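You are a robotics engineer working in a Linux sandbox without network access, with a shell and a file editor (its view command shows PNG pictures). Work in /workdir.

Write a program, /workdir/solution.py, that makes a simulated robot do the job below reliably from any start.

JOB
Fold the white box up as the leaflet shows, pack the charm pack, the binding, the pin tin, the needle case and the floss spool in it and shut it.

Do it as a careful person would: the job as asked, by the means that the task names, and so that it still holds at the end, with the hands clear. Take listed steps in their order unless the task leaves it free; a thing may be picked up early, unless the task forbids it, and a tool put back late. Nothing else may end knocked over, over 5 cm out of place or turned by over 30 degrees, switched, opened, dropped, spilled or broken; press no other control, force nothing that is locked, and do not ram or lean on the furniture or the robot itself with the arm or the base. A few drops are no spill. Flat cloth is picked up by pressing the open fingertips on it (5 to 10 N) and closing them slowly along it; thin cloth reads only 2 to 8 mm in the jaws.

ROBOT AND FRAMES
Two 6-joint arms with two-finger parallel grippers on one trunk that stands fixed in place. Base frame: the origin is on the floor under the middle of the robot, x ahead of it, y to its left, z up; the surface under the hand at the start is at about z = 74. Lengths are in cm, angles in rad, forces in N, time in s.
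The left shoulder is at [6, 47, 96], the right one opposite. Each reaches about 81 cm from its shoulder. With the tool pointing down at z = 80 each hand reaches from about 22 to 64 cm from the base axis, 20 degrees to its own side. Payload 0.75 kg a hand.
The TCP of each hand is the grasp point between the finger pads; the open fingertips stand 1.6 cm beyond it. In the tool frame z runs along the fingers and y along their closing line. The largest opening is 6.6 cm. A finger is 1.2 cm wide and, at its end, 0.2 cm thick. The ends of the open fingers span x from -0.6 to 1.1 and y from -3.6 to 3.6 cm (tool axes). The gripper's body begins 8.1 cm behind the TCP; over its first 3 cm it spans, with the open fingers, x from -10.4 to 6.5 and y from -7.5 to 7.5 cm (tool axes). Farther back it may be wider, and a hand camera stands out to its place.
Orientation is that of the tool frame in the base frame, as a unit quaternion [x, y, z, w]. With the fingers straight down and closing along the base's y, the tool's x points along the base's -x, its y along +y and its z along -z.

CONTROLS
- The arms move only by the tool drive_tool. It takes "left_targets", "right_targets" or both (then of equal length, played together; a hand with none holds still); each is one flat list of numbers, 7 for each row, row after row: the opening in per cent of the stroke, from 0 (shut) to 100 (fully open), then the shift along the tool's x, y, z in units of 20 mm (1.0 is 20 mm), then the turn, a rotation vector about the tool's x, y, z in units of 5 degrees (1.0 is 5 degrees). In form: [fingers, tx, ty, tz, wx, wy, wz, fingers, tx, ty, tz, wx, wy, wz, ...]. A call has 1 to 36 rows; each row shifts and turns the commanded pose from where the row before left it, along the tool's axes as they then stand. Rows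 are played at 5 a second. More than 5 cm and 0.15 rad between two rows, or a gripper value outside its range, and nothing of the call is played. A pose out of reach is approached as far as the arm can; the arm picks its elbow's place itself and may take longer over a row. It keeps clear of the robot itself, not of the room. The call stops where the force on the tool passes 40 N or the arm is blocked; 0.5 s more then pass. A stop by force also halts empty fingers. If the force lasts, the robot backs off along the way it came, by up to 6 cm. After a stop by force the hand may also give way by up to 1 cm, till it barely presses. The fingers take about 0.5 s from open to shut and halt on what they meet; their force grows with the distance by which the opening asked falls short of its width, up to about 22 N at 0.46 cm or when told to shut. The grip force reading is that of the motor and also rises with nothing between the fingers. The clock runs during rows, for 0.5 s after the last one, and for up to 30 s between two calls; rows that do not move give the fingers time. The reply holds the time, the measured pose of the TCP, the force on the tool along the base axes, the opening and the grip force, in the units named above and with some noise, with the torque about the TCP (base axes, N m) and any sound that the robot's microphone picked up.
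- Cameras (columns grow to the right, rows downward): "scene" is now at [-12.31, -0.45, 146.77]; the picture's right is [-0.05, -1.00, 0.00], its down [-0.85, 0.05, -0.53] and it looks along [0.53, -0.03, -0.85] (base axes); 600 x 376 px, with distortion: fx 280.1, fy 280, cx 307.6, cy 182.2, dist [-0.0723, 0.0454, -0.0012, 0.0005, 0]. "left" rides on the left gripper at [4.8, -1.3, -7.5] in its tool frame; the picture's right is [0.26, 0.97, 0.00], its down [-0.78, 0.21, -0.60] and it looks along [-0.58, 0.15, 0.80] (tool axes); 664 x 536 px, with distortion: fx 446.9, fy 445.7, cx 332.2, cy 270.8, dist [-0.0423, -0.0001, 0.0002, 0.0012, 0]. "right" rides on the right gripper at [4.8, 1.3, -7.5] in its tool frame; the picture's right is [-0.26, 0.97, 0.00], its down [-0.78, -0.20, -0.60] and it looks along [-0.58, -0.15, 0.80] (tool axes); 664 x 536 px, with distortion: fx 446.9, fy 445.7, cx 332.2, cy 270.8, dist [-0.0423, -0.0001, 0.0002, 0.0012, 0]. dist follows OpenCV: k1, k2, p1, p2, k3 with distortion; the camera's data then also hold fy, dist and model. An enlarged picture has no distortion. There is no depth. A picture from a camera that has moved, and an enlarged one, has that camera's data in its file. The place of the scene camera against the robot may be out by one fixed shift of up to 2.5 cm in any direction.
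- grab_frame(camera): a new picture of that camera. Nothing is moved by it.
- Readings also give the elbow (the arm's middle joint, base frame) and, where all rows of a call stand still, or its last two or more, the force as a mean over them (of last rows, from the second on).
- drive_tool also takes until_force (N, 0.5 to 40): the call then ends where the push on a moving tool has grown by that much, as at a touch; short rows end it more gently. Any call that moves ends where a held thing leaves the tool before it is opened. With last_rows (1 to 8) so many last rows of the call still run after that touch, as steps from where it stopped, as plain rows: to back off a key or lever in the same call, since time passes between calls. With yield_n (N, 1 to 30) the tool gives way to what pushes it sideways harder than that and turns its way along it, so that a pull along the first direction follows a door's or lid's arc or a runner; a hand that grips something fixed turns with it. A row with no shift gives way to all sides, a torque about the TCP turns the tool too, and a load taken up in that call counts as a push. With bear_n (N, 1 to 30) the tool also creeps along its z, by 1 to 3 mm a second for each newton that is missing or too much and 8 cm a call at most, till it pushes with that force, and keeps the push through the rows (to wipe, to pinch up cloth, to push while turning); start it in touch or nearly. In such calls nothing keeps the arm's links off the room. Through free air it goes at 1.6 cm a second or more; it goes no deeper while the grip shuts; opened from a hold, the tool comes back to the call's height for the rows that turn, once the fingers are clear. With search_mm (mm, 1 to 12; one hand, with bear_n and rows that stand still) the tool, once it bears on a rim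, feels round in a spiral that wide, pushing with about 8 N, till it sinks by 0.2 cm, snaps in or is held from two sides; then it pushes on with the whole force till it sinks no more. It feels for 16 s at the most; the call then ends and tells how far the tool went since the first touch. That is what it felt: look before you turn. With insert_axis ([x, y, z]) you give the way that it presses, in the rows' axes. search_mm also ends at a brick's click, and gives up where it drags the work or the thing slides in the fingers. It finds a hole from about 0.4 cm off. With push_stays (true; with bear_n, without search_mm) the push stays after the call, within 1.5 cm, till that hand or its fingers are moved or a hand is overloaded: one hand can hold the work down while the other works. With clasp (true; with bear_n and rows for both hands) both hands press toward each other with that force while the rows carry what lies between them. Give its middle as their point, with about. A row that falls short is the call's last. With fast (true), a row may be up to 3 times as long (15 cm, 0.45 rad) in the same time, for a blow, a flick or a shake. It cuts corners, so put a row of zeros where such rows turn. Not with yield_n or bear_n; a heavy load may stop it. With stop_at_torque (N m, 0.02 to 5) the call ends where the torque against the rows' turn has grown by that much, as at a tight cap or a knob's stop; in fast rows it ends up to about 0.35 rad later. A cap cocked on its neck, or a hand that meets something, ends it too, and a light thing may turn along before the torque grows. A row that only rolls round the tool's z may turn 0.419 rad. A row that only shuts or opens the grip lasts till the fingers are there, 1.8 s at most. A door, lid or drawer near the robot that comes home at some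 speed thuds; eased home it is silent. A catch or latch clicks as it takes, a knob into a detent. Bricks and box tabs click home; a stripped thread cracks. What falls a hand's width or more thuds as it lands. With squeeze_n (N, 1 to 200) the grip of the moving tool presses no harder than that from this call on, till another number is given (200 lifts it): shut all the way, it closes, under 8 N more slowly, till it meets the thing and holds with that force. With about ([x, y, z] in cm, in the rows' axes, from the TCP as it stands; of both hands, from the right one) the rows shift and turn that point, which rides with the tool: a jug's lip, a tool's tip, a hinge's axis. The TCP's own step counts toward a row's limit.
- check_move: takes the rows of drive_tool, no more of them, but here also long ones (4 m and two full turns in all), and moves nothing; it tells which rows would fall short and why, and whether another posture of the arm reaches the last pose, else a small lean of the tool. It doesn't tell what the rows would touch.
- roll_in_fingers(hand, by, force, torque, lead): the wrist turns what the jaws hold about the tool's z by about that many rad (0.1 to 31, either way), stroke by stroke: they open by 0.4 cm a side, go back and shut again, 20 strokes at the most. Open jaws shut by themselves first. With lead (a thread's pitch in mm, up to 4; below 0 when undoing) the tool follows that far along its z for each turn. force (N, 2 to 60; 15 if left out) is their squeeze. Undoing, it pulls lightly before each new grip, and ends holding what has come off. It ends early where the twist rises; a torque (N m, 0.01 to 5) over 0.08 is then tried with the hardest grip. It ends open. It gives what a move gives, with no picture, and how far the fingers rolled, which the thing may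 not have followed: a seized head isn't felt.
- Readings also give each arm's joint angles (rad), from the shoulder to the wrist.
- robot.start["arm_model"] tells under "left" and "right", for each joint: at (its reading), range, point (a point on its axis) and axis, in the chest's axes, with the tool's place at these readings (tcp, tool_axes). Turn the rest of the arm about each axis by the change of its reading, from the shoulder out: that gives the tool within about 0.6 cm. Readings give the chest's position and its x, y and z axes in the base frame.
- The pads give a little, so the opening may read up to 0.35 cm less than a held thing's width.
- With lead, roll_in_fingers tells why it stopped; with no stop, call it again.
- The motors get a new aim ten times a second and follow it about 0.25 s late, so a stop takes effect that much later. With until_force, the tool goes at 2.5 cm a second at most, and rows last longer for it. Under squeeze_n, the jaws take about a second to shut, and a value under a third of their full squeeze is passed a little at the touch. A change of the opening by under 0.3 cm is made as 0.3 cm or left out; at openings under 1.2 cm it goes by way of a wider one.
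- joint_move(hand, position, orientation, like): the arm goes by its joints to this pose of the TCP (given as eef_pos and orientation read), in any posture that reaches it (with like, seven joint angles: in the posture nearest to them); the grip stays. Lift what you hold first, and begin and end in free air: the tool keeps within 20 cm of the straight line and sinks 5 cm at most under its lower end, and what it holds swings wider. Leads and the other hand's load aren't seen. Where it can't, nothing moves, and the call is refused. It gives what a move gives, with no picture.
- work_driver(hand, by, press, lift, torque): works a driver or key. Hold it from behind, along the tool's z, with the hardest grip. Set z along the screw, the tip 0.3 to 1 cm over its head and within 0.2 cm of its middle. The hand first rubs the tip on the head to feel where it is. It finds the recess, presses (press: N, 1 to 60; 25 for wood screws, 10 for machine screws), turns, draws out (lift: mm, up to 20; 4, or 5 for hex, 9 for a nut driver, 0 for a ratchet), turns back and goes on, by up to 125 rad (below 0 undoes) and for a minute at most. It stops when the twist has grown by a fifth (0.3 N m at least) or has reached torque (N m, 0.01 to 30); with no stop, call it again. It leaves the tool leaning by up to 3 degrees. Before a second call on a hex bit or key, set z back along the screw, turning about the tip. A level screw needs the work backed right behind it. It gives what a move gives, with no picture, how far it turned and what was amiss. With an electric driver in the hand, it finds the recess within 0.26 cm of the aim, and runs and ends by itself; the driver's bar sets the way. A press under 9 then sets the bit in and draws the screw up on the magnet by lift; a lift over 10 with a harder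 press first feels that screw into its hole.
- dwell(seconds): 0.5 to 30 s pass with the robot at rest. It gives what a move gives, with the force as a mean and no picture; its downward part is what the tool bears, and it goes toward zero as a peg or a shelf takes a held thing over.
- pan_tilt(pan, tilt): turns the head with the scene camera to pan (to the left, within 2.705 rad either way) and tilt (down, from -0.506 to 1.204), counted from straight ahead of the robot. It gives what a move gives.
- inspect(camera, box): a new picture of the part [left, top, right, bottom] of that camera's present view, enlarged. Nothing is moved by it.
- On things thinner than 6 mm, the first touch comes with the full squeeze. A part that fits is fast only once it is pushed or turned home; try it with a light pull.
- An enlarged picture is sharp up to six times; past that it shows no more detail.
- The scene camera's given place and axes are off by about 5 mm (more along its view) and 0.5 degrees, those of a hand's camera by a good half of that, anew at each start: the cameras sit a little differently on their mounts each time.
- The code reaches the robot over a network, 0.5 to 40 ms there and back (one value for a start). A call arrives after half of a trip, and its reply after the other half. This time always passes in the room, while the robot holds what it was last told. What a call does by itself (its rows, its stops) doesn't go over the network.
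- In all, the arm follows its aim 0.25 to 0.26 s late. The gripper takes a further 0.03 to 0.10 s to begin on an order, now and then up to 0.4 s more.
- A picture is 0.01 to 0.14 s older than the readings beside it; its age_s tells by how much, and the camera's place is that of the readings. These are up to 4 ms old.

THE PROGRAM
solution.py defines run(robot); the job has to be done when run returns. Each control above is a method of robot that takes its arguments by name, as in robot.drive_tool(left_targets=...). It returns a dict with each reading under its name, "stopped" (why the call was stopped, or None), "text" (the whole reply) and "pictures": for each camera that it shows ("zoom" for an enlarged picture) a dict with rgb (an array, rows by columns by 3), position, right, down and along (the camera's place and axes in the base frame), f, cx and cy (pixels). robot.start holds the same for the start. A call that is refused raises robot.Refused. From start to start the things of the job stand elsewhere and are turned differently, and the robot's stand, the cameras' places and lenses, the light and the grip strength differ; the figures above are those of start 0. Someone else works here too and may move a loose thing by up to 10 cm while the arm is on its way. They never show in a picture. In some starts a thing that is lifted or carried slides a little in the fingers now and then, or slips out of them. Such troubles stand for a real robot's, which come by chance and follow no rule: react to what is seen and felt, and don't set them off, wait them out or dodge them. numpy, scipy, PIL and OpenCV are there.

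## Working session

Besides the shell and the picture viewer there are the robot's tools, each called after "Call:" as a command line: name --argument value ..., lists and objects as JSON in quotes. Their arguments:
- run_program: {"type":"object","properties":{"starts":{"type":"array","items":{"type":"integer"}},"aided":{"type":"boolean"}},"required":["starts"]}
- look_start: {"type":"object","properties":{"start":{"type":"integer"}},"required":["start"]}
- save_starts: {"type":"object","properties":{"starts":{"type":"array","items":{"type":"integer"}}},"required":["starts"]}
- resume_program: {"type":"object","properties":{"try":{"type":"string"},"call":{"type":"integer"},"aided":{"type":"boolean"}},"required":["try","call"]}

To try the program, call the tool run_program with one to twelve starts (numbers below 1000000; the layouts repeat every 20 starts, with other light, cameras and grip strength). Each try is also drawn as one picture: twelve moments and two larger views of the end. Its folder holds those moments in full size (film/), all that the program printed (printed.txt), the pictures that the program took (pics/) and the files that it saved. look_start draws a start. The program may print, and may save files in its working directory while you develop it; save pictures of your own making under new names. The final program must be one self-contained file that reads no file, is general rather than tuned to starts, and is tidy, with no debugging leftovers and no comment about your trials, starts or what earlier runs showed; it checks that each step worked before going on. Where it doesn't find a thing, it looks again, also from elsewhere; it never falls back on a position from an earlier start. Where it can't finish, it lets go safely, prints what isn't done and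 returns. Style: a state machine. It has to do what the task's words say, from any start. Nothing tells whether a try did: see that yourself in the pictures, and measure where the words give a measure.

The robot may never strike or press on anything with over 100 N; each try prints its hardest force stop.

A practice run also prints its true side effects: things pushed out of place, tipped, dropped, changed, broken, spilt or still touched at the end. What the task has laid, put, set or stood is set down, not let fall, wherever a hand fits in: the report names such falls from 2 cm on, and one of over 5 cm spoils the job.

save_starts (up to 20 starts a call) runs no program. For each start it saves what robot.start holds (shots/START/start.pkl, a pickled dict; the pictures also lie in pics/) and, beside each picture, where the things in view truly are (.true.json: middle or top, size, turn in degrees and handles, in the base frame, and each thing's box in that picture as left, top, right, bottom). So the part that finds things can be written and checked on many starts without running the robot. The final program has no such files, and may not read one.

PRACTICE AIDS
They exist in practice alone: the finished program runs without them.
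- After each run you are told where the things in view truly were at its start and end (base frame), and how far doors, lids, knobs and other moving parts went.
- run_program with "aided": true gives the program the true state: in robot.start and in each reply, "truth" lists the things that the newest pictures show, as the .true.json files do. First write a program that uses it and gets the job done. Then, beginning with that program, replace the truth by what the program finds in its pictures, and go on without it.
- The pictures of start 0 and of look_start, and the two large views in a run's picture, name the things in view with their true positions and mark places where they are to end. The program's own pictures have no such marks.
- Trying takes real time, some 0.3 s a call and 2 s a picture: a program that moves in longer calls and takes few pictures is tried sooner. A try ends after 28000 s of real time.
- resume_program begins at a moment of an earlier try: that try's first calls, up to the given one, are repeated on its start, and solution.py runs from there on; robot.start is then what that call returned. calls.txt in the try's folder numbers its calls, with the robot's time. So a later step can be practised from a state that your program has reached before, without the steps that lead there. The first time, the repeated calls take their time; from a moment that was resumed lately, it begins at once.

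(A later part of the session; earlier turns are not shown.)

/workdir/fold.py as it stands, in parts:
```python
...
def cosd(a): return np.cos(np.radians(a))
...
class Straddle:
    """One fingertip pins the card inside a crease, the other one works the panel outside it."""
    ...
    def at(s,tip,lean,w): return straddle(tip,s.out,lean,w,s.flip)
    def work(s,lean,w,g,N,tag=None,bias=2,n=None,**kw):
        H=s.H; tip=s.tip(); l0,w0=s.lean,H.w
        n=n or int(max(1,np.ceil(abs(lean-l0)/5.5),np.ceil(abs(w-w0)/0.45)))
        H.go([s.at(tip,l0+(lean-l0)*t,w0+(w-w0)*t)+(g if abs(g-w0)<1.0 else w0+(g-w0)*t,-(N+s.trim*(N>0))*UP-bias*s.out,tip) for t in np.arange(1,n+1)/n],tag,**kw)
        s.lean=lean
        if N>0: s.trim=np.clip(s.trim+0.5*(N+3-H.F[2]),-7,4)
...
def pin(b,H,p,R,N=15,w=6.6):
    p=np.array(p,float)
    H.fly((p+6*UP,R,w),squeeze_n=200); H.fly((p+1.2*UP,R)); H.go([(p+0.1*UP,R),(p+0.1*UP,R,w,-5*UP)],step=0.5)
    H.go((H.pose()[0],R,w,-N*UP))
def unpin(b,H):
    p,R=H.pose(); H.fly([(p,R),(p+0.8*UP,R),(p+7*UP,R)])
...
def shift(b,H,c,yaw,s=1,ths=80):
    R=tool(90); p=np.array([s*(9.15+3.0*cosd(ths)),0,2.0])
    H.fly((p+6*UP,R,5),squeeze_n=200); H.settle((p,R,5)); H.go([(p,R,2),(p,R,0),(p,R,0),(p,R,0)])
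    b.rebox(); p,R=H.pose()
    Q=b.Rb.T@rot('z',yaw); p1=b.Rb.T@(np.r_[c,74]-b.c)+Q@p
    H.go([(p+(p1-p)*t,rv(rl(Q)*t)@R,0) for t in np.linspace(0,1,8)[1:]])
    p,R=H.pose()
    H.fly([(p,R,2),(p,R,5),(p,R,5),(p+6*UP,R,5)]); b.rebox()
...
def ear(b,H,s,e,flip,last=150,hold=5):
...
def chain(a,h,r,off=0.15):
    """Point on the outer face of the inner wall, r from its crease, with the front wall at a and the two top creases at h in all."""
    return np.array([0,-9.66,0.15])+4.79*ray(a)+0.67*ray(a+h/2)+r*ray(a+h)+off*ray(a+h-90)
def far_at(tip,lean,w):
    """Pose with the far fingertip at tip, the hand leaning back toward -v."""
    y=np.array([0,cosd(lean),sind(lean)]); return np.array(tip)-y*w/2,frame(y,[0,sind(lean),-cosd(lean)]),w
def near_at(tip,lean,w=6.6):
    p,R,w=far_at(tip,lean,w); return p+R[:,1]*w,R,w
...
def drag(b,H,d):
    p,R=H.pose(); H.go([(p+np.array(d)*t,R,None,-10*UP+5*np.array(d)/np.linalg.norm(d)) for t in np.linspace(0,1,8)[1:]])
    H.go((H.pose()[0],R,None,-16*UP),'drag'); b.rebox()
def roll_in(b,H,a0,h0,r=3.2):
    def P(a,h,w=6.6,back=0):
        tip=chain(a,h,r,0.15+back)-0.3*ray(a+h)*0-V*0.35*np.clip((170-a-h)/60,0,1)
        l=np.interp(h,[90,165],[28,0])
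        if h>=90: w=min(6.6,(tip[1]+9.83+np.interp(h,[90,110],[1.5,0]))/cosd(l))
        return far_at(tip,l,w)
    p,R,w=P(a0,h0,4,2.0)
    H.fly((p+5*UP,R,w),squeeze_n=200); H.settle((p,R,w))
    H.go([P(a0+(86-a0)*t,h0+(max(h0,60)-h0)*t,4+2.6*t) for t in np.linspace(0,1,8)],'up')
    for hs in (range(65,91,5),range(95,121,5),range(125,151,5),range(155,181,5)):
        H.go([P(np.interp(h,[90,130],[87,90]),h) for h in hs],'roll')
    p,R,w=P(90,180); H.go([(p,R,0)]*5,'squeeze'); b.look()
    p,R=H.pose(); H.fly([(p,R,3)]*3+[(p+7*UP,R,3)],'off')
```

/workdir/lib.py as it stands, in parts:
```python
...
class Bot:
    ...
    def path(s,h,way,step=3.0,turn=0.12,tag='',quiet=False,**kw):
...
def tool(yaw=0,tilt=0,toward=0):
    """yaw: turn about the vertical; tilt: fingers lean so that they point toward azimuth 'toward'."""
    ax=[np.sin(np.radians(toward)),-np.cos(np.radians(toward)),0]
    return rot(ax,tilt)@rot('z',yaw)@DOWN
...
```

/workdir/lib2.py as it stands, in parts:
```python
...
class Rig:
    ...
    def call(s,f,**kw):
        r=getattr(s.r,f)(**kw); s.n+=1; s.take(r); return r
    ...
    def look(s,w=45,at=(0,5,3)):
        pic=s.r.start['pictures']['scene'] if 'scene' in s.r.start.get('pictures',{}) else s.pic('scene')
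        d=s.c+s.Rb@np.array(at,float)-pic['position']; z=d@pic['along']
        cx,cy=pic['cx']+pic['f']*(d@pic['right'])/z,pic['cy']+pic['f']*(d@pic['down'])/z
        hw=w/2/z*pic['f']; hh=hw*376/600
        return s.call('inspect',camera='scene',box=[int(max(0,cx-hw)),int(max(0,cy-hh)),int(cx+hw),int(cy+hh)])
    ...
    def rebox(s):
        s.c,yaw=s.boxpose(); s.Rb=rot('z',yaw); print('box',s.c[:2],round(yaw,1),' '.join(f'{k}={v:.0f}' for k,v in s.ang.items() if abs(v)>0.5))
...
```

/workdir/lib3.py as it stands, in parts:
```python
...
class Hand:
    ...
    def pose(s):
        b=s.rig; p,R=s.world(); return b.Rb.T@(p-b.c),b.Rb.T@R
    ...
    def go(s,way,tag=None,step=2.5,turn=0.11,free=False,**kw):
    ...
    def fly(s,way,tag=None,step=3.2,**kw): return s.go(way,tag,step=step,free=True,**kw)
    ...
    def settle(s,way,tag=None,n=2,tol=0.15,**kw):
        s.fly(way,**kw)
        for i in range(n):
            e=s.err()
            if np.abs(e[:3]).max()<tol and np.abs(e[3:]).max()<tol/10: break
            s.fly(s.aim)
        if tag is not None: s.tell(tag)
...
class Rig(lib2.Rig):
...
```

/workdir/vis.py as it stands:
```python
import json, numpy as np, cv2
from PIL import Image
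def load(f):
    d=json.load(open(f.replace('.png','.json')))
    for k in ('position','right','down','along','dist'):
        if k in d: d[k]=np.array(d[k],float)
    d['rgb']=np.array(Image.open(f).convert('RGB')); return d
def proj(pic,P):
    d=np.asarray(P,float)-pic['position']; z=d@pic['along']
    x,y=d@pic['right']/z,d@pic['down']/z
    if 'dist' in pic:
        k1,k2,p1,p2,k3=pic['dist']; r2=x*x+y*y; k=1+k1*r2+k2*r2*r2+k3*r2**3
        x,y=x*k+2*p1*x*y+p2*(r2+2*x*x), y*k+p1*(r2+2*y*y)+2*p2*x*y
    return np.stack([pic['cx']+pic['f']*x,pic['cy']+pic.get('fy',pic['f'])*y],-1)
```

View /workdir/start0/pics/000_scene.png

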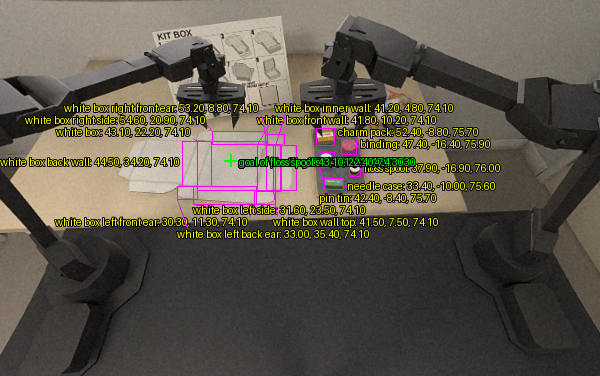

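View /workdir/runs/028_start0/film.png

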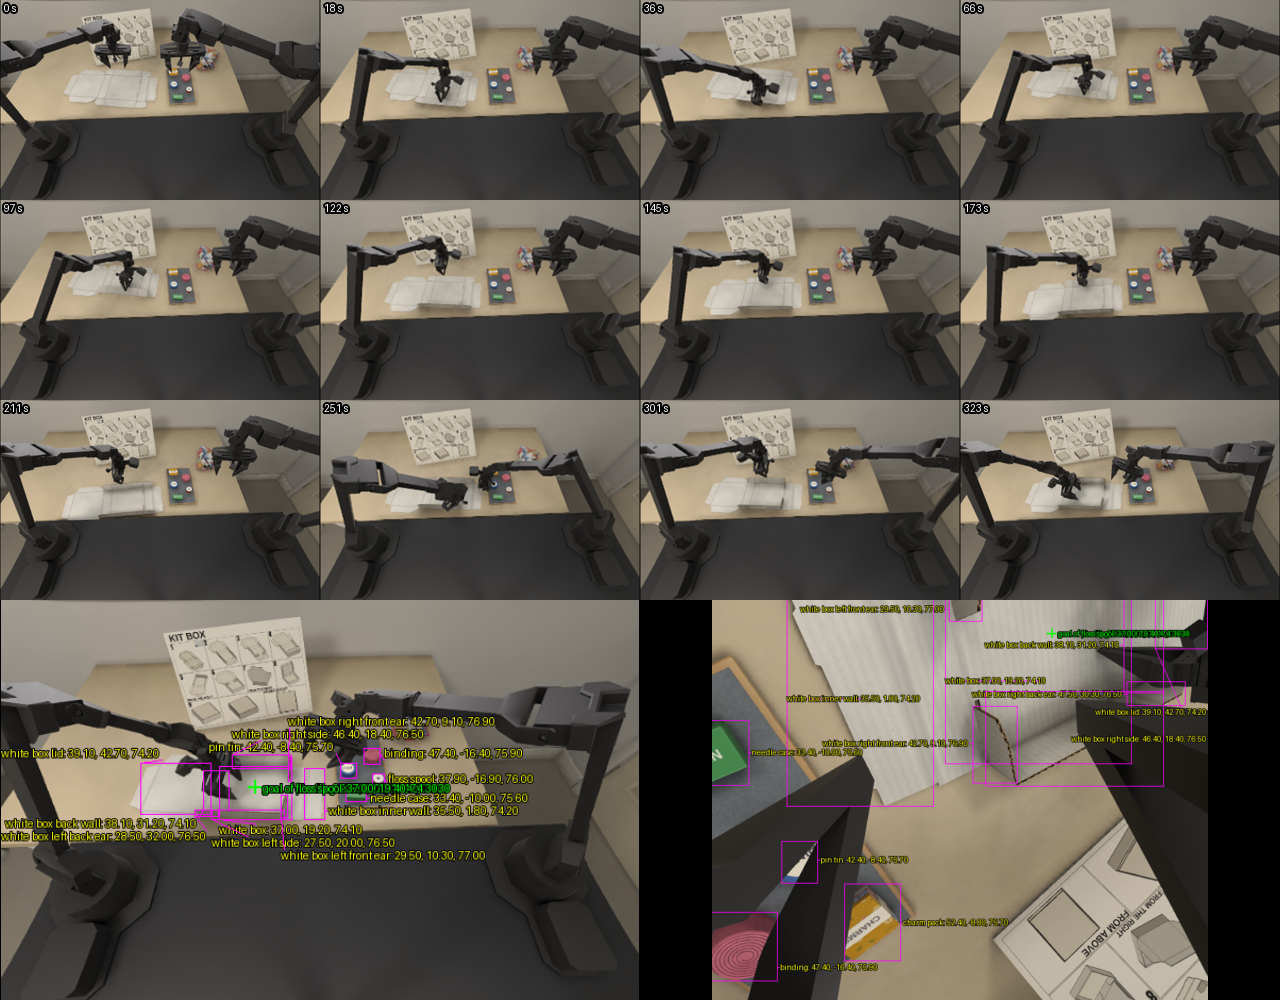

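```bash
cd /workdir; cat runs/028_start0/calls.txt | sed -n 165,190p | cut -c1-250; grep -n "true\|\"now\"" -r shots/0/pics/000_scene.true.json | head -0; python3 -c "
import json
d=json.load(open('shots/0/pics/000_scene.true.json'))
for t in d if isinstance(d,list) else d['things']: print(t)
"
```

```text
165 302.8 s drive_tool
166 304.2 s drive_tool
167 304.9 s drive_tool
168 304.9 s grab_frame
169 304.9 s inspect
170 306.4 s drive_tool
171 307.4 s drive_tool
172 308.1 s drive_tool
173 308.8 s drive_tool
174 309.9 s drive_tool
175 311.4 s drive_tool
176 313.1 s drive_tool
177 315.5 s drive_tool
178 321.0 s dwell
179 323.1 s drive_tool
{'name': 'white box', 'centre': [43.1, 22.2, 74.1], 'size': [18.3, 19.3, 0.3], 'yaw': -6.0, 'tilt': 0, 'foot_top_z': [74.0, 74.3], 'box': [197, 141, 266, 190]}
{'name': 'charm pack', 'centre': [52.4, -8.8, 75.7], 'size': [5.5, 5.5, 1.8], 'yaw': -86.0, 'tilt': 0, 'foot_top_z': [74.8, 76.6], 'box': [316, 128, 334, 145]}
{'name': 'white box inside', 'top': [43.1, 22.4, 74.3], 'size': [15.6, 15.6], 'yaw': -6.0}
{'name': 'binding', 'centre': [47.4, -16.4, 75.9], 'size': [5.0, 5.0, 2.2], 'yaw': -90.0, 'tilt': 0, 'foot_top_z': [74.8, 77.0], 'box': [341, 139, 356, 154]}
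{'name': 'pin tin', 'centre': [42.4, -8.4, 75.7], 'size': [4.9, 4.9, 1.9], 'yaw': -90.0, 'tilt': 0, 'foot_top_z': [74.8, 76.7], 'box': [319, 152, 334, 167]}
{'name': 'needle case', 'centre': [33.4, -10.0, 75.6], 'size': [5.6, 2.8, 1.7], 'yaw': -96.0, 'tilt': 0, 'foot_top_z': [74.8, 76.5], 'box': [324, 178, 343, 189]}
{'name': 'floss spool', 'centre': [37.9, -16.9, 76.0], 'size': [3.2, 3.0, 2.4], 'yaw': -90.0, 'tilt': 0, 'foot_top_z': [74.8, 77.2], 'box': [349, 163, 360, 176]}
{'name': 'white box left side', 'centre': [31.6, 23.5, 74.1], 'moves': 'turns', 'axis': [0.11, 0.99, 0.0], 'pivot': [34.0, 23.2, 74.1], 'now': 0.0, 'shut_open': [90.0, 0.0], 'box': [193, 186, 256, 204]}
{'name': 'white box front wall', 'centre': [41.8, 10.2, 74.1], 'moves': 'turns', 'axis': [-0.99, 0.11, 0.0], 'pivot': [42.0, 12.6, 74.1], 'now': -0.0, 'shut_open': [90.0, 0.0], 'box': [257, 144, 280, 191]}
{'name': 'white box wall top', 'centre': [41.5, 7.5, 74.1], 'moves': 'turns', 'axis': [-0.99, 0.11, 0.0], 'pivot': [41.5, 7.8, 74.1], 'now': -0.0, 'shut_open': [90.0, 0.0], 'box': [273, 145, 281, 190]}
{'name': 'white box left front ear', 'centre': [30.3, 11.3, 74.1], 'handles': [[31.0, 9.0, 74.1]], 'moves': 'turns', 'axis': [-0.99, 0.11, 0.0], 'pivot': [30.5, 14.2, 74.1], 'now': -0.0, 'shut_open': [90.0, 0.0], 'box': [254, 190, 275, 204]}
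{'name': 'white box back wall', 'centre': [44.5, 34.2, 74.1], 'moves': 'turns', 'axis': [0.99, -0.11, 0.0], 'pivot': [44.2, 31.8, 74.1], 'now': -0.0, 'shut_open': [90.0, 0.0], 'box': [182, 141, 211, 186]}
{'name': 'white box right side', 'centre': [54.6, 20.9, 74.1], 'moves': 'turns', 'axis': [-0.11, -0.99, 0.0], 'pivot': [52.2, 21.2, 74.1], 'now': 0.0, 'shut_open': [90.0, 0.0], 'box': [212, 131, 267, 144]}
{'name': 'white box inner wall', 'centre': [41.2, 4.8, 74.1], 'handles': [[41.0, 3.3, 74.1]], 'moves': 'turns', 'axis': [-0.99, 0.11, 0.0], 'pivot': [41.4, 7.2, 74.1], 'now': 0.0, 'shut_open': [90.0, 0.0], 'box': [275, 145, 296, 190]}
{'name': 'white box left back ear', 'centre': [33.0, 35.4, 74.1], 'handles': [[34.2, 37.4, 74.1]], 'moves': 'turns', 'axis': [0.99, -0.11, 0.0], 'pivot': [32.6, 32.8, 74.1], 'now': 0.0, 'shut_open': [90.0, 0.0], 'box': [177, 186, 197, 199]}
{'name': 'white box right front ear', 'centre': [53.2, 8.8, 74.1], 'handles': [[52.6, 6.5, 74.1]], 'moves': 'turns', 'axis': [-0.99, 0.11, 0.0], 'pivot': [53.6, 11.7, 74.1], 'now': -0.0, 'shut_open': [90.0, 0.0], 'box': [265, 134, 284, 145]}
```

```bash
cd /workdir; cat flat.py | head -60; cat >> fold.py <<'EOF'
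def bite(b,H,hinge,out,flip,W,top=45,d=0.5,N=20,S=14,l0=-3.3,share=0.4,gap=0.6,tag=None,hold=0):
    hinge=np.array(hinge,float); out=np.array(out,float); A=Straddle(H,out,flip); A.lean=l0
    w0=min(6.6,d+W+gap); tip=hinge-d*out
    H.fly(A.at(tip+7*UP,l0,w0)+(w0,),squeeze_n=S)
    H.settle(A.at(tip+1.2*UP,l0,w0))
    H.go([A.at(tip+0.3*UP,l0,w0),A.at(tip+0.3*UP,l0,w0)+(w0,-5*UP,tip+share*w0*out)],step=0.5)
    tip=A.tip(); wc=d+W-0.15
    H.go([A.at(tip,l0,w)+(g,-N*UP,tip+share*w*out) for w,g in ((w0,w0),(w0,w0),(w0-0.3,wc-0.6),(wc,wc-0.6),(wc,wc-0.6),(wc,wc-0.6))],tag and 'close')
    tip=A.tip(); w=H.w
    H.go([A.at(tip,l,w-0.1*l/45)+(w-0.95,-N*(1-0.4*max(l,0)/45)*UP-2*out,tip) for l in np.linspace(l0,top,int(top/5.5)+2)[1:]],tag and 'roll'); A.lean=top
    if hold: b.call('dwell',seconds=hold)
    peak=dict(b.ang)
    A.work(A.lean-4,6.6,6.6,10,bias=0,squeeze_n=200,n=3)
    A.work(3,6.6,6.6,8,bias=0)
    A.work(3,6.6,6.6,0,bias=0)
    tip=A.tip(); H.fly([A.at(tip+0.8*UP,3,6.6),A.at(tip+7.5*UP,3,6.6)])
    return peak
def chisel(b,H,h0,last=78):
    l=30; E=lambda a,h,r=4.48:chain(a,h,r,0.15)
    p=E(0,h0)*[1,1,0]
    H.fly(near_at(p-1.2*V+6*UP,l),squeeze_n=200); H.settle(near_at(p-1.2*V+0.8*UP,l))
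    H.go([near_at(p-1.2*V+0.05*UP,l),near_at(p+0.3*V+0.05*UP,l),near_at(p+0.5*V+0.4*UP,l)],'under',step=0.5)
    H.go([near_at(E(a,h,3.4),l) for a,h in ((3,20),(8,28),(15,32),(25,36),(35,38))],'lift')
    H.go([near_at(E(a,h,3.6),l) for a,h in ((45,42),(55,45),(65,48),(last,50))],'lift')
    b.call('dwell',seconds=5)
    p=H.pose()[0]-H.pose()[1][:,1]*H.w/2
    H.fly([near_at(p+[0,-2,1],30),near_at(p+[0,-6,2],30),near_at(p+[0,-14,4],30)],'off')
EOF
cat > solution.py <<'EOF'
import sys; sys.path.insert(0,'/workdir')
from fold import *
def run(robot):
    b=Rig(robot,resume=169); L,R=b.L,b.R; b.look(); b.rebox()
    unpin(b,L); L.fly(((0,14,12),tool(90,15,-90)))
    for i in range(3):
        bite(b,R,(0.5,-15.12,0),-V,-1,4.48,top=25,d=0.5,tag=1,hold=3); b.rebox()
        if b.ang['Iw']+b.ang['Wt']>6: break
    R.fly(((0,-24,10),tool(0,20,90)))
    pin(b,L,(0,6,0),tool(90,15,-90),16)
    drag(b,L,b.Rb.T@(np.array([35,17,74])-b.c))
    print('MARK',b.n)
    chisel(b,R,b.ang['Iw']+b.ang['Wt'])
    if b.ang['Fw']<30: return
    drag(b,L,b.Rb.T@(np.array([34,12.5,74])-b.c)); b.look()
    print('MARK',b.n)
EOF
```

```text
from vis import *
from scipy.spatial.transform import Rotation as Rot
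from scipy.ndimage import map_coordinates, gaussian_filter
# half outline (u>0), counter-clockwise chains; card lies to the left of the direction of travel
HALF=[[(0,-19.6),(3.2,-19.6),(3.35,-19.88),(6.55,-19.88),(6.7,-19.6),(8.55,-19.6),(8.9,-14.5)],
      [(9.45,-15.2),(12.7,-15.2),(13.75,-13.2),(13.75,-9.3)],[(13.95,-9.3),(13.95,9.3)],[(13.75,9.3),(13.75,12.85),(12.7,14.78),(9.45,14.78)],
      [(8.75,15.1),(10.1,15.7),(11.1,16.9),(12.65,19.4),(12.65,30.35),(8.75,31.9)],[(8.15,32.6),(7.0,36.5),(0,36.5)],
      [(3.2,-9.18),(3.2,-8.7),(6.85,-8.7),(6.85,-9.18),(3.2,-9.18)]]
def samples(half=HALF,step=0.5):
    P=[];N=[];I=[];k=0
    for ch in half:
        for a,b in zip(ch[:-1],ch[1:]):
            a=np.array(a);b=np.array(b);L=np.linalg.norm(b-a);d=(b-a)/L
            if L>1:
                for t in np.linspace(0.3,L-0.3,max(2,int(L/step))):
                    for s in (1,-1):
                        P.append((a+d*t)*[s,1]);N.append(np.array([d[1],-d[0]])*[s,1]);I.append((k,t/L,s))
            k+=1
    P=np.c_[P,np.full(len(P),0.3)];N=np.c_[N,np.zeros(len(N))]
    return P,N,np.array(I)
def moved(pic,x):
    R=Rot.from_rotvec(x[3:6]).as_matrix(); q=dict(pic); q['position']=pic['position']+x[:3]
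    for k in ('right','down','along'): q[k]=R@pic[k]
    return q
def feature(rgb):
    f=rgb.astype(np.float32); return gaussian_filter(f[...,2],0.7)
def search(pic,F,P,N,rad):
    q=proj(pic,P); T=np.cross(N,[0,0,1]); t=proj(pic,P+0.05*T)-q; t/=np.linalg.norm(t,axis=1)[:,None]
    n=np.c_[t[:,1],-t[:,0]]; n*=np.sign(((proj(pic,P+0.05*N)-q)*n).sum(1))[:,None]
    H,W=F.shape; z=(P-pic['position'])@pic['along']
    ok=(q[:,0]>4)&(q[:,0]<W-5)&(q[:,1]>4)&(q[:,1]<H-5)&(z>3)
    d=(P-pic['position']); ok&=z>0.6*np.linalg.norm(d,axis=1)
    s=np.arange(-rad-3,rad+3.01,0.5)
    v=0
    for o in (-1.5,0,1.5):
        pts=q[:,None]+s[None,:,None]*n[:,None]+o*t[:,None]
        v=v+map_coordinates(F,[pts[...,1],pts[...,0]],order=1,mode='nearest')/3
    g=(v[:,4:-8]-v[:,8:-4])
    far=v[:,12:]; ins=v[:,:-12]
    lev=np.percentile(F,90)
    g=np.where((ins>0.6*lev),g,0)
    j=np.clip(g.argmax(1),1,g.shape[1]-2); r=np.arange(len(j))
    a,b,c=g[r,j-1],g[r,j],g[r,j+1]
    off=s[6:-6][j]+0.5*np.clip(0.5*(a-c)/np.minimum(a-2*b+c,-1e-6),-1,1)
    pf=q+(off+9)[:,None]*n
    ok&=(b>0.06*lev)&(map_coordinates(F,[pf[:,1],pf[:,0]],order=1,mode='nearest')>0.3*lev)
    return q+off[:,None]*n,n,ok
def fit(pic,P,N,x0=None,rads=(40,30,20,12,6,4,3,3)):
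    F=feature(pic['rgb']); x=np.zeros(6) if x0 is None else x0.copy()
    for rad in rads:
        m,n,ok=search(moved(pic,x),F,P,N,rad)
        if ok.sum()<10: return x,0,9,(m,n,ok)
        f=lambda x:((proj(moved(pic,x),P[ok])-m[ok])*n[ok]).sum(1)
        for it in range(6):
            r=f(x); J=np.array([(f(x+1e-4*e)-r)/1e-4 for e in np.eye(6)]).T
            w=1/(1+(r/(0.2*rad))**2)**2
            L=np.diag(np.r_[[1/1.0]*3,[1/0.06]*3]**2)*(0.15*rad)**2
            x=x-np.linalg.solve(J.T@(J*w[:,None])+L,J.T@(w*r)+L@x)
    r=f(x); inl=np.abs(r)<1.5
    return x,inl.sum(),np.sqrt(np.mean(r[inl]**2)),(m,n,ok)
```

Call:
resume_program --try "028_start0" --call 169 --aided true

```text
start 0: the program ran to its end; ended at 375 s after 51 calls; force stops 0; side effects: kit box is still touched; picture: runs/029_start0/film.png
truly, at the start (base frame, cm): white box middle [43.1, 22.2, 74.1], turned -6.0 degrees; charm pack middle [52.4, -8.8, 75.7], turned -86.0 degrees; white box inside top [43.1, 22.4, 74.3], turned -6.0 degrees; binding middle [47.4, -16.4, 75.9], turned -90.0 degrees; pin tin middle [42.4, -8.4, 75.7], turned -90.0 degrees; needle case middle [33.4, -10.0, 75.6], turned -96.0 degrees; floss spool middle [37.9, -16.9, 76.0], turned -90.0 degrees; white box left side middle [31.6, 23.5, 74.1], turned to 0.0 degrees (shut 90.0, open 0.0); white box front wall middle [41.8, 10.2, 74.1], turned to -0.0 degrees (shut 90.0, open 0.0); white box wall top middle [41.5, 7.5, 74.1], turned to -0.0 degrees (shut 90.0, open 0.0); white box left front ear middle [30.3, 11.3, 74.1], turned to -0.0 degrees (shut 90.0, open 0.0); white box back wall middle [44.5, 34.2, 74.1], turned to -0.0 degrees (shut 90.0, open 0.0); white box right side middle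 [54.6, 20.9, 74.1], turned to 0.0 degrees (shut 90.0, open 0.0); white box inner wall middle [41.2, 4.8, 74.1], turned to 0.0 degrees (shut 90.0, open 0.0); white box left back ear middle [33.0, 35.4, 74.1], turned to 0.0 degrees (shut 90.0, open 0.0); white box right front ear middle [53.2, 8.8, 74.1], turned to -0.0 degrees (shut 90.0, open 0.0)
truly, at the end (base frame, cm): white box middle [34.9, 17.4, 74.1], turned -4.0 degrees; charm pack middle [52.2, -9.8, 75.7], turned -82.0 degrees; white box inside top [34.9, 17.6, 74.3], turned -4.0 degrees; pin tin middle [42.2, -9.9, 75.7], turned -86.0 degrees; needle case middle [33.3, -12.0, 75.6], turned -92.0 degrees; floss spool middle [38.3, -18.7, 76.0], turned -86.0 degrees; white box back wall middle [35.8, 29.5, 74.1], turned to 0.1 degrees (shut 90.0, open 0.0); white box left side middle [25.5, 18.1, 76.6], turned to 83.8 degrees (shut 90.0, open 0.0); white box left back ear middle [26.4, 30.1, 76.5], turned to -0.8 degrees (shut 90.0, open 0.0); white box right side middle [44.3, 16.7, 76.5], turned to 82.7 degrees (shut 90.0, open 0.0); white box inner wall middle [33.7, 2.1, 79.0], turned to 3.9 degrees (shut 90.0, open 0.0); white box right back ear middle [45.2, 28.7, 76.5], turned to -0.3 degrees (shut 90.0, open 0.0); white box wall top middle [33.8, 3.4, 76.7], turned to 30.5 degrees (shut 90.0, open 0.0); white box left front ear middle [27.7, 8.4, 76.9], turned to 84.8 degrees (shut 90.0, open 0.0); white box right front ear middle [40.7, 7.3, 76.9], turned to 84.3 degrees (shut 90.0, open 0.0); white box front wall middle [34.0, 5.7, 75.3], turned to 27.6 degrees (shut 90.0, open 0.0)
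truly, parts that move: white box left side turns from 90 (shut) to 0 (open) degrees: 0 at the start, 0 to 88.2 on the way, 83.8 at the end; white box front wall turns from 90 (shut) to 0 (open) degrees: -0 at the start, -3.7 to 55 on the way, 27.6 at the end; white box wall top turns from 90 (shut) to 0 (open) degrees: -0 at the start, -0.1 to 57.1 on the way, 30.5 at the end; white box left front ear turns from 90 (shut) to 0 (open) degrees: -0 at the start, -0.8 to 147.2 on the way, 84.8 at the end; white box back wall turns from 90 (shut) to 0 (open) degrees: -0 at the start, -0.5 to 0.2 on the way, 0.1 at the end; white box right side turns from 90 (shut) to 0 (open) degrees: 0 at the start, 0 to 89.1 on the way, 82.7 at the end; white box inner wall turns from 90 (shut) to 0 (open) degrees: 0 at the start, 0 to 15.9 on the way, 3.9 at the end; white box left back ear turns from 90 (shut) to 0 (open) degrees: 0 at the start, -0.8 to 0 on the way, -0.8 at the end
right [36.   2.6 76.7] 14.68 [ 1.08  1.14  0.33 -0.16  1.84  1.15]
IK miss right [36.1  2.2 76.7] 14.23 [ 1.06  1.22  0.32 -0.12  1.77  1.14]
IK miss right [35.9  1.3 77.6] 15.01 [ 1.02  1.22  0.03 -0.03  2.2   1.09]
IK miss right [35.7  0.3 78.4] 14.04 [ 1.02  1.22  0.03 -0.03  2.2   1.07]
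box [37.  19.7] -5.3 LB=-1 Ls=84 Rs=83 LF=85 RF=85
[188] close r p=[  0.5 -17.3   0.1] e=[-0.02 -0.24 -0.01] [-0.5  0.3  0.4] F=[ -6 -13  25] w=4.88 | box[-0.1 -0.2  0.1] yaw0 tilt0 Iw=0 Wt=0
IK miss right [35.9  2.7 76.1] 4.32 [ 1.05  1.22  0.37 -0.06  1.61  1.14]
[189] roll r p=[  0.5 -17.3   0.4] e=[ 0.01 -0.19 -0.82] [20.2  0.5  0.1] F=[ -5 -14  23] w=4.85 | box[-0.1 -0.2  0.1] yaw-0 tilt0 Iw=7 Wt=2
IK miss right [36.   3.1 76.8] 11.95 [ 1.08  1.11  0.43 -0.15  1.78  1.17]
IK miss right [36.   2.6 76.7] 11.41 [ 1.07  1.15  0.43 -0.11  1.7   1.16]
IK miss right [35.8  1.8 77.6] 15.05 [ 1.03  1.22  0.03 -0.03  2.2   1.1 ]
IK miss right [35.7  0.9 78.5] 14.06 [ 1.02  1.22  0.03 -0.03  2.2   1.09]
box [37.1 19.9] -5.3 LB=-1 Ls=84 Rs=83 LF=85 RF=85
[200] close r p=[  0.6 -17.2   0.1] e=[-0.06 -0.3  -0.12] [-1.  -0.3 -0. ] F=[-4 -8 18] w=4.92 | box[-0.1 -0.1  0.1] yaw-1 tilt0 Iw=0 Wt=0
IK miss right [36.1  2.9 76.1] 6.45 [ 1.05  1.22  0.3  -0.06  1.64  1.14]
[201] roll r p=[  0.6 -17.2   0.4] e=[-0.   -0.2  -0.85] [20.6  0.2 -0. ] F=[ -2 -10  18] w=4.88 | box[-0.1 -0.1  0.1] yaw-1 tilt0 Iw=6 Wt=2
IK miss right [36.1  3.3 76.8] 14.74 [ 1.08  1.13  0.33 -0.15  1.84  1.16]
IK miss right [36.1  2.9 76.7] 14.28 [ 1.07  1.21  0.33 -0.11  1.75  1.15]
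IK miss right [36.   2.1 77.7] 15.13 [ 1.03  1.22  0.03 -0.03  2.2   1.11]
IK miss right [35.6  0.8 78.5] 14.02 [ 1.02  1.22  0.03 -0.03  2.2   1.09]
box [37.1 20.2] -6.2 LB=-1 Ls=84 Rs=83 LF=85 RF=85
[213] drag l p=[-2.6  1.5  0. ] e=[-0.04 -0.06 -0.02] [ 0.8 -0.5 -1.4] F=[ 5 -6  6] w=6.57 | box[-2.1 -3.7  0.1] yaw-0 tilt0 Iw=0 Wt=0
box [34.6 16.7] -6.3 LB=-1 Ls=84 Rs=83 LF=85 RF=84
MARK 213
[216] under r p=[  0.5 -16.7   1.9] e=[ 0.52 -0.41 -0.14] [-0.3  0.2 -0.5] F=[ -2 -10  -2] w=6.6 | box[0.1 0.2 0.1] yaw0 tilt0 Fw=1
[217] lift r p=[  1.1 -13.    7.9] e=[ 1.12 -0.73 -0.44] [-0.5 -0.2 -0.8] F=[ -3 -12   1] w=6.6 | box[0.2 0.7 0.1] yaw2 tilt0 Fw=17 Iw=16 Wt=32
[218] lift r p=[ 0.8 -5.9 10.1] e=[ 0.8  -0.31  0.06] [-0.  -0.2 -0.8] F=[ -5 -13   4] w=6.6 | box[0.2 0.7 0.1] yaw2 tilt0 Fw=54 Wt=57
[220] off r p=[  0.8 -19.9  13.8] e=[-0.01 -0.13 -0.37] [ 0.3  0.2 -0.2] F=[ 5  8 -2] w=6.6 | box[0.2 0.7 0.1] yaw2 tilt0 Fw=28 Iw=4 Wt=30
```

```bash
cd /workdir; python3 - <<'EOF'
s=open('fold.py').read()
s=s.replace("for a,h in ((45,42),(55,45),(65,48),(last,50))],'lift')","for a,h in ((45,45),(55,52),(65,60),(72,68),(last,75))],'lift')")
s=s.replace("H.go([near_at(E(a,h,3.4),l) for a,h in ((3,20),(8,28),(15,32),(25,36),(35,38))],'lift')","H.go([near_at(E(a,h,3.6),l) for a,h in ((3,20),(8,28),(15,34),(25,38),(35,42))],'lift')")
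open('fold.py','w').write(s)
EOF
cat > solution.py <<'EOF'
import sys; sys.path.insert(0,'/workdir')
from fold import *
def run(robot):
    b=Rig(robot,resume=123); L,R=b.L,b.R; b.look(); b.rebox()
    L.fly(((6,0,11),tool(90)))
    shift(b,L,(37,20),-5)
    for i in range(3):
        bite(b,L,(0,-14.45,0),-V,-1,5.15,top=33,d=0.5,tag=1,hold=3); b.rebox()
        if b.ang['Iw']+b.ang['Wt']>6: break
    print('MARK',b.n)
    Rp=tool(90,30,90)
    L.fly(((-9,-5,12),tool(-90))); R.fly(((0,-35,16),Rp))
    pin(b,R,(6,-13.6,0),Rp,14,0)
    ear(b,L,-1,-1,1,146)
    if b.ang['LF']<30: return
    L.fly(((4,4,14),tool(90)))
    unpin(b,R); pin(b,R,(-6,-13.6,0),Rp,14,0)
    ear(b,L,1,-1,-1,146)
    L.fly(((6,0,11),tool(90))); unpin(b,R); R.fly(((0,-30,14),tool(0,20,90)))
    pin(b,L,(0,6,0),tool(90,15,-90),16); b.look(); b.rebox()
    print('MARK',b.n)
    chisel(b,R,b.ang['Iw']+b.ang['Wt'])
    if b.ang['Fw']<30: return
    drag(b,L,b.Rb.T@(np.array([34,12.5,74])-b.c)); b.look()
    print('MARK',b.n)
EOF
```

```text
(no output)
```

Call:
resume_program --try "027_start0" --call 123 --aided true

```text
start 0: the program ran to its end; ended at 354 s after 79 calls; force stops 0; side effects: kit box is still touched; picture: runs/030_start0/film.png
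truly, at the start (base frame, cm): white box middle [43.1, 22.2, 74.1], turned -6.0 degrees; charm pack middle [52.4, -8.8, 75.7], turned -86.0 degrees; white box inside top [43.1, 22.4, 74.3], turned -6.0 degrees; binding middle [47.4, -16.4, 75.9], turned -90.0 degrees; pin tin middle [42.4, -8.4, 75.7], turned -90.0 degrees; needle case middle [33.4, -10.0, 75.6], turned -96.0 degrees; floss spool middle [37.9, -16.9, 76.0], turned -90.0 degrees; white box left side middle [31.6, 23.5, 74.1], turned to 0.0 degrees (shut 90.0, open 0.0); white box front wall middle [41.8, 10.2, 74.1], turned to -0.0 degrees (shut 90.0, open 0.0); white box wall top middle [41.5, 7.5, 74.1], turned to -0.0 degrees (shut 90.0, open 0.0); white box left front ear middle [30.3, 11.3, 74.1], turned to -0.0 degrees (shut 90.0, open 0.0); white box back wall middle [44.5, 34.2, 74.1], turned to -0.0 degrees (shut 90.0, open 0.0); white box right side middle [54.6, 20.9, 74.1], turned to 0.0 degrees (shut 90.0, open 0.0); white box inner wall middle [41.2, 4.8, 74.1], turned to 0.0 degrees (shut 90.0, open 0.0); white box left back ear middle [33.0, 35.4, 74.1], turned to 0.0 degrees (shut 90.0, open 0.0); white box right front ear middle [53.2, 8.8, 74.1], turned to -0.0 degrees (shut 90.0, open 0.0)
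truly, at the end (base frame, cm): white box middle [34.0, 12.9, 74.1], turned -15.0 degrees; charm pack middle [52.4, -8.8, 75.7], turned -86.0 degrees; white box inside top [34.1, 13.0, 74.3], turned -15.0 degrees; binding middle [47.4, -16.4, 75.9], turned -90.0 degrees; pin tin middle [42.4, -8.4, 75.7], turned -90.0 degrees; needle case middle [33.4, -10.0, 75.6], turned -96.0 degrees; floss spool middle [37.9, -16.9, 76.0], turned -90.0 degrees; white box back wall middle [37.2, 24.5, 74.1], turned to 0.1 degrees (shut 90.0, open 0.0); white box left side middle [24.9, 15.4, 76.5], turned to 83.4 degrees (shut 90.0, open 0.0); white box inner wall middle [30.1, -1.4, 80.0], turned to 6.4 degrees (shut 90.0, open 0.0); white box left back ear middle [28.1, 27.0, 76.5], turned to -0.8 degrees (shut 90.0, open 0.0); white box right side middle [43.2, 10.3, 76.5], turned to 82.1 degrees (shut 90.0, open 0.0); white box right back ear middle [46.4, 21.9, 76.5], turned to -0.3 degrees (shut 90.0, open 0.0); white box wall top middle [30.5, 0.0, 77.7], turned to 9.4 degrees (shut 90.0, open 0.0); white box right front ear middle [37.8, 1.8, 76.9], turned to 83.9 degrees (shut 90.0, open 0.0); white box front wall middle [31.0, 1.8, 75.8], turned to 43.1 degrees (shut 90.0, open 0.0)
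truly, parts that move: white box left side turns from 90 (shut) to 0 (open) degrees: 0 at the start, 0 to 87.5 on the way, 83.4 at the end; white box front wall turns from 90 (shut) to 0 (open) degrees: -0 at the start, -3.3 to 85.6 on the way, 43.1 at the end; white box wall top turns from 90 (shut) to 0 (open) degrees: -0 at the start, -0.1 to 22.6 on the way, 9.4 at the end; white box left front ear turns from 90 (shut) to 0 (open) degrees: -0 at the start, -2.1 to 147 on the way, 84.7 at the end; white box back wall turns from 90 (shut) to 0 (open) degrees: -0 at the start, -0.4 to 0.2 on the way, 0.1 at the end; white box right side turns from 90 (shut) to 0 (open) degrees: 0 at the start, 0 to 89.1 on the way, 82.1 at the end; white box inner wall turns from 90 (shut) to 0 (open) degrees: 0 at the start, -1.4 to 18.4 on the way, 6.4 at the end; white box left back ear turns from 90 (shut) to 0 (open) degrees: 0 at the start, -0.8 to 0 on the way, -0.8 at the end
box [32.9 19.1] 3.4 Rs=83 Ls=83 LB=-1
box [33.5 19.1] 3.7 Rs=89 Ls=83 LB=-1 LF=-1
box [37.3 19.7] -4.7 Rs=83 Ls=83 LB=-1 LF=-1
[138] close l p=[ -0.  -16.8  -0.4] e=[ 0.01 -0.41 -0.09] [-1.1  0.4  0.5] F=[  7 -12  14] w=5.81 | Wt=1 LF=-1
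[139] roll l p=[  0.1 -15.9   1.3] e=[0.1  0.38 0.01] [ 1.9 -2.4 -3.1] F=[ 4 -8 12] w=5.18 | box[0.7 0.7 0.1] yaw-3 tilt0 Wt=22 Iw=15
box [38.1 20.6] -7.3 Rs=83 Ls=83 Wt=6 LB=-1 Iw=-1 LF=-1
[149] close l p=[ -0.3 -16.9  -0.4] e=[ 0.02 -0.28 -0.09] [-0.8 -0.2  0.3] F=[ 7 -9 14] w=5.58 | Wt=7 Iw=-1
[150] roll l p=[ -0.4 -15.9   1.2] e=[-0.03  0.48  0.03] [ 2.  -2.3 -3.1] F=[ 2 -6 15] w=4.79 | box[0.7 0.8 0.1] yaw-3 tilt0 Wt=23 Iw=18
box [38.8 21.8] -10.7 Rs=83 Ls=83 Wt=7 LB=-1 Iw=4 LF=-1
MARK 155
[165] ear l p=[-6.8 -5.8  3.3] e=[ 0.12 -0.36  0.02] [-0.8 -0.1 -0.2] F=[-2  4  4] w=0.23 | box[ 0.1 -0.2  0.3] yaw0 tilt1 Fw=-3 Ls=88 Wt=7 Iw=4 LF=147
box [38.9 21.6] -10.7 Rs=83 Fw=-1 Ls=84 Wt=7 LB=-1 Iw=4 LF=86
[178] ear l p=[ 6.7 -5.4  2.7] e=[-0.14  0.08  0.01] [-0.1  0.2  0.1] F=[-11   5   3] w=0.23 | Rs=87 RF=145 Fw=-0 Ls=84 LF=85
box [39.  21.7] -11.3 Rs=83 RF=85 Ls=84 Wt=8 LB=-1 Iw=4 LF=85
box [39.  21.7] -11.4 Rs=83 RF=85 Ls=84 Wt=8 LB=-1 Iw=4 LF=85
MARK 190
[194] under r p=[  0.2 -16.2   2.3] e=[ 0.19 -0.04  0.3 ] [ 0.  -0.  -0.1] F=[-4 -8  2] w=6.6 | Rs=83 RF=85 Wt=9 Iw=6
[195] lift r p=[  0.3 -12.4   8.4] e=[ 0.25 -0.35 -0.19] [-0.3 -0.  -0.4] F=[ -6 -16   0] w=6.6 | Fw=33 Wt=21 Iw=15
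IK miss right [37.8 15.6 84.8] 5.01 [1.06 1.22 0.24 0.17 1.15 1.22]
[196] lift r p=[ 0.5 -6.   9.6] e=[ 0.49 -1.58  0.79] [ 0.1 -0.3 -0.7] F=[ -3 -10   2] w=6.6 | Rs=82 RF=89 Fw=85 Wt=17 Iw=12 LF=89
[198] off r p=[  0.6 -21.5  14.4] e=[ 0.13 -1.61  0.79] [ 0.7  0.  -0. ] F=[ 4 10 -2] w=6.57 | RF=85 Fw=86 Wt=10 Iw=7 LF=86
[200] drag l p=[-3.1 -4.6 -0. ] e=[ 0.   -0.02 -0.03] [ 1.  -0.2 -1. ] F=[-6  0 19] w=6.6 | box[-3.2 -9.6  0.1] yaw-4 tilt0 RF=84 Fw=43 Wt=9 LF=85
box [34.  12.9] -15.4 Rs=82 RF=84 Fw=43 Ls=83 Wt=9 LB=-1 Iw=6 LF=85
MARK 202
```

```bash
cd /workdir; ls runs/030_start0/pics; python3 - <<'EOF'
s=open('fold.py').read()
i=s.index('def roll_in'); j=s.index('def bite')
new='''def roll_in(b,H,a0,h0,r=3.6):
    def P(a,h,w=6.6,back=0):
        tip=chain(a,h,r,0.15+back)-V*0.25*np.clip((170-a-h)/60,0,1)
        l=np.interp(h,[90,165],[28,0])
        if h>=90: w=min(6.6,(tip[1]+9.83+np.interp(h,[90,120],[2.0,0]))/cosd(l))
        return far_at(tip,l,w)
    p,R,w=P(a0,h0,3,1.5)
    H.fly((p+[0,-3,3],R,w),squeeze_n=200); H.settle((p,R,w))
    H.go([P(a0+(65-a0)*t,h0+(max(h0,50)-h0)*t,3+3.6*t) for t in np.linspace(0,1,8)],'up')
    for hs in (range(55,76,5),range(80,101,5),range(105,121,5),range(125,151,5),range(155,181,5)):
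        H.go([P(np.interp(h,[50,90,120,140],[65,75,86,90]),h) for h in hs],'roll')
    p,R,w=P(90,180); H.go([(p,R,0)]*5,'squeeze'); b.look()
    p,R=H.pose(); H.fly([(p,R,3)]*3+[(p+7*UP,R,3)],'off')
'''
open('fold.py','w').write(s[:i]+new+s[j:])
EOF
cat > solution.py <<'EOF'
import sys; sys.path.insert(0,'/workdir')
from fold import *
def run(robot):
    b=Rig(robot,resume=202); L,R=b.L,b.R; b.look(); b.rebox()
    roll_in(b,R,b.ang['Fw'],b.ang['Wt']+b.ang['Iw']); b.look(); b.rebox()
    print('MARK',b.n)
EOF
```

```text
150_scene.json
150_scene.png
151_zoom.json
151_zoom.png
222_scene.json
222_scene.png
223_zoom.json
223_zoom.png
235_scene.json
235_scene.png
236_zoom.json
236_zoom.png
```

Call:
resume_program --try "030_start0" --call 202 --aided true

```text
start 0: the program ran to its end; ended at 374 s after 19 calls; force stops 0; side effects: kit box is still touched; picture: runs/031_start0/film.png
truly, at the start (base frame, cm): white box middle [43.1, 22.2, 74.1], turned -6.0 degrees; charm pack middle [52.4, -8.8, 75.7], turned -86.0 degrees; white box inside top [43.1, 22.4, 74.3], turned -6.0 degrees; binding middle [47.4, -16.4, 75.9], turned -90.0 degrees; pin tin middle [42.4, -8.4, 75.7], turned -90.0 degrees; needle case middle [33.4, -10.0, 75.6], turned -96.0 degrees; floss spool middle [37.9, -16.9, 76.0], turned -90.0 degrees; white box left side middle [31.6, 23.5, 74.1], turned to 0.0 degrees (shut 90.0, open 0.0); white box front wall middle [41.8, 10.2, 74.1], turned to -0.0 degrees (shut 90.0, open 0.0); white box wall top middle [41.5, 7.5, 74.1], turned to -0.0 degrees (shut 90.0, open 0.0); white box left front ear middle [30.3, 11.3, 74.1], turned to -0.0 degrees (shut 90.0, open 0.0); white box back wall middle [44.5, 34.2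, 74.1], turned to -0.0 degrees (shut 90.0, open 0.0); white box right side middle [54.6, 20.9, 74.1], turned to 0.0 degrees (shut 90.0, open 0.0); white box inner wall middle [41.2, 4.8, 74.1], turned to 0.0 degrees (shut 90.0, open 0.0); white box left back ear middle [33.0, 35.4, 74.1], turned to 0.0 degrees (shut 90.0, open 0.0); white box right front ear middle [53.2, 8.8, 74.1], turned to -0.0 degrees (shut 90.0, open 0.0)
truly, at the end (base frame, cm): white box middle [34.3, 13.3, 74.1], turned -15.0 degrees; charm pack middle [52.4, -8.8, 75.7], turned -86.0 degrees; white box inside top [34.4, 13.5, 74.3], turned -15.0 degrees; binding middle [47.4, -16.4, 75.9], turned -90.0 degrees; pin tin middle [42.4, -8.4, 75.7], turned -90.0 degrees; needle case middle [33.4, -10.0, 75.6], turned -96.0 degrees; floss spool middle [37.9, -16.9, 76.0], turned -90.0 degrees; white box back wall middle [37.4, 25.0, 74.2], turned to 0.2 degrees (shut 90.0, open 0.0); white box inner wall middle [31.2, 1.7, 81.0], turned to 7.9 degrees (shut 90.0, open 0.0); white box wall top middle [31.1, 1.2, 78.3], turned to 40.8 degrees (shut 90.0, open 0.0); white box left side middle [25.2, 15.7, 76.5], turned to 84.1 degrees (shut 90.0, open 0.0); white box right side middle [43.4, 10.8, 76.5], turned to 83.1 degrees (shut 90.0, open 0.0); white box left back ear middle [28.3, 27.3, 76.5], turned to -0.7 degrees (shut 90.0, open 0.0); white box front wall middle [31.4, 2.5, 76.1], turned to 52.8 degrees (shut 90.0, open 0.0); white box right back ear middle [46.6, 22.5, 76.5], turned to -0.3 degrees (shut 90.0, open 0.0); white box right front ear middle [38.2, 2.3, 76.9], turned to 84.8 degrees (shut 90.0, open 0.0)
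truly, parts that move: white box left side turns from 90 (shut) to 0 (open) degrees: 0 at the start, 0 to 87.5 on the way, 84.1 at the end; white box front wall turns from 90 (shut) to 0 (open) degrees: -0 at the start, -3.3 to 93.5 on the way, 52.8 at the end; white box wall top turns from 90 (shut) to 0 (open) degrees: -0 at the start, -0.1 to 73.5 on the way, 40.8 at the end; white box left front ear turns from 90 (shut) to 0 (open) degrees: -0 at the start, -2.1 to 147 on the way, 85.5 at the end; white box back wall turns from 90 (shut) to 0 (open) degrees: -0 at the start, -0.4 to 0.2 on the way, 0.2 at the end; white box right side turns from 90 (shut) to 0 (open) degrees: 0 at the start, 0 to 89.1 on the way, 83.1 at the end; white box inner wall turns from 90 (shut) to 0 (open) degrees: 0 at the start, -1.4 to 19.7 on the way, 7.9 at the end; white box left back ear turns from 90 (shut) to 0 (open) degrees: 0 at the start, -0.8 to 0 on the way, -0.7 at the end
box [34.  12.9] -15.4 Ls=83 Iw=6 Rs=82 LB=-1 Wt=9 RF=84 Fw=43 LF=85
[210] up r p=[  0.3 -13.5   7.2] e=[ 0.26 -0.06  0.26] [ 0.2 -0.1 -0.5] F=[ -2 -10   3] w=6.6 | Ls=83 Iw=8 Rs=81 Wt=12 RF=87 Fw=77 LF=87
[211] roll r p=[  0.4 -11.2   6.2] e=[ 0.37 -0.08  0.29] [ 0.1 -0.1 -0.5] F=[ -3 -12   4] w=6.57 | Iw=12 Wt=19 RF=93 Fw=91 LF=93
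[212] roll r p=[ 0.4 -8.9  5. ] e=[ 0.37 -0.04  0.44] [-0.  -0.  -0.3] F=[ -1 -13   6] w=4.85 | Ls=82 Iw=17 Wt=54 RF=112 Fw=93 LF=117
[213] roll r p=[ 0.5 -7.8  5.1] e=[0.51 0.22 1.79] [ 0.8 -0.3 -0.3] F=[ -4 -25  19] w=3.56 | box[0.1 0.3 0.1] yaw0 tilt0 Iw=18 Rs=82 Wt=61 RF=115 LF=118
[214] roll r p=[ 0.6 -7.3  5.2] e=[0.57 1.14 3.29] [ 2.7 -0.5 -0.3] F=[ -4 -21  25] w=2.74 | box[0.2 0.5 0.1] yaw0 tilt0 Ls=83 Iw=20 Rs=83 Wt=64 RF=116 Fw=93 LF=120
[215] roll r p=[ 0.6 -7.3  5.3] e=[0.58 2.01 3.97] [ 5.  -0.9 -0.6] F=[ 2 11 19] w=1.12 | box[0.2 0.5 0.1] yaw0 tilt0 Ls=84 Iw=12 Wt=71 RF=120
[216] squeeze r p=[ 0.6 -7.4  5.2] e=[0.59 1.89 3.9 ] [ 4.7 -0.9 -0.5] F=[ 1  3 18] w=0.0 | box[0.2 0.5 0.1] yaw0 tilt0 Ls=85 Iw=11 Rs=85 Wt=74 RF=118
[219] off r p=[ 1.  -7.5 11.7] e=[ 0.36 -0.03 -0.56] [-0.4  0.1 -0.7] F=[ 0  2 -5] w=3.0 | box[0.2 0.5 0.1] yaw0 tilt0 Ls=84 Iw=8 Rs=83 Wt=41 RF=85 Fw=53 LF=86
box [34.3 13.3] -15.1 Ls=84 Iw=8 Rs=83 LB=-1 Wt=41 RF=85 Fw=53 LF=86
MARK 221
```

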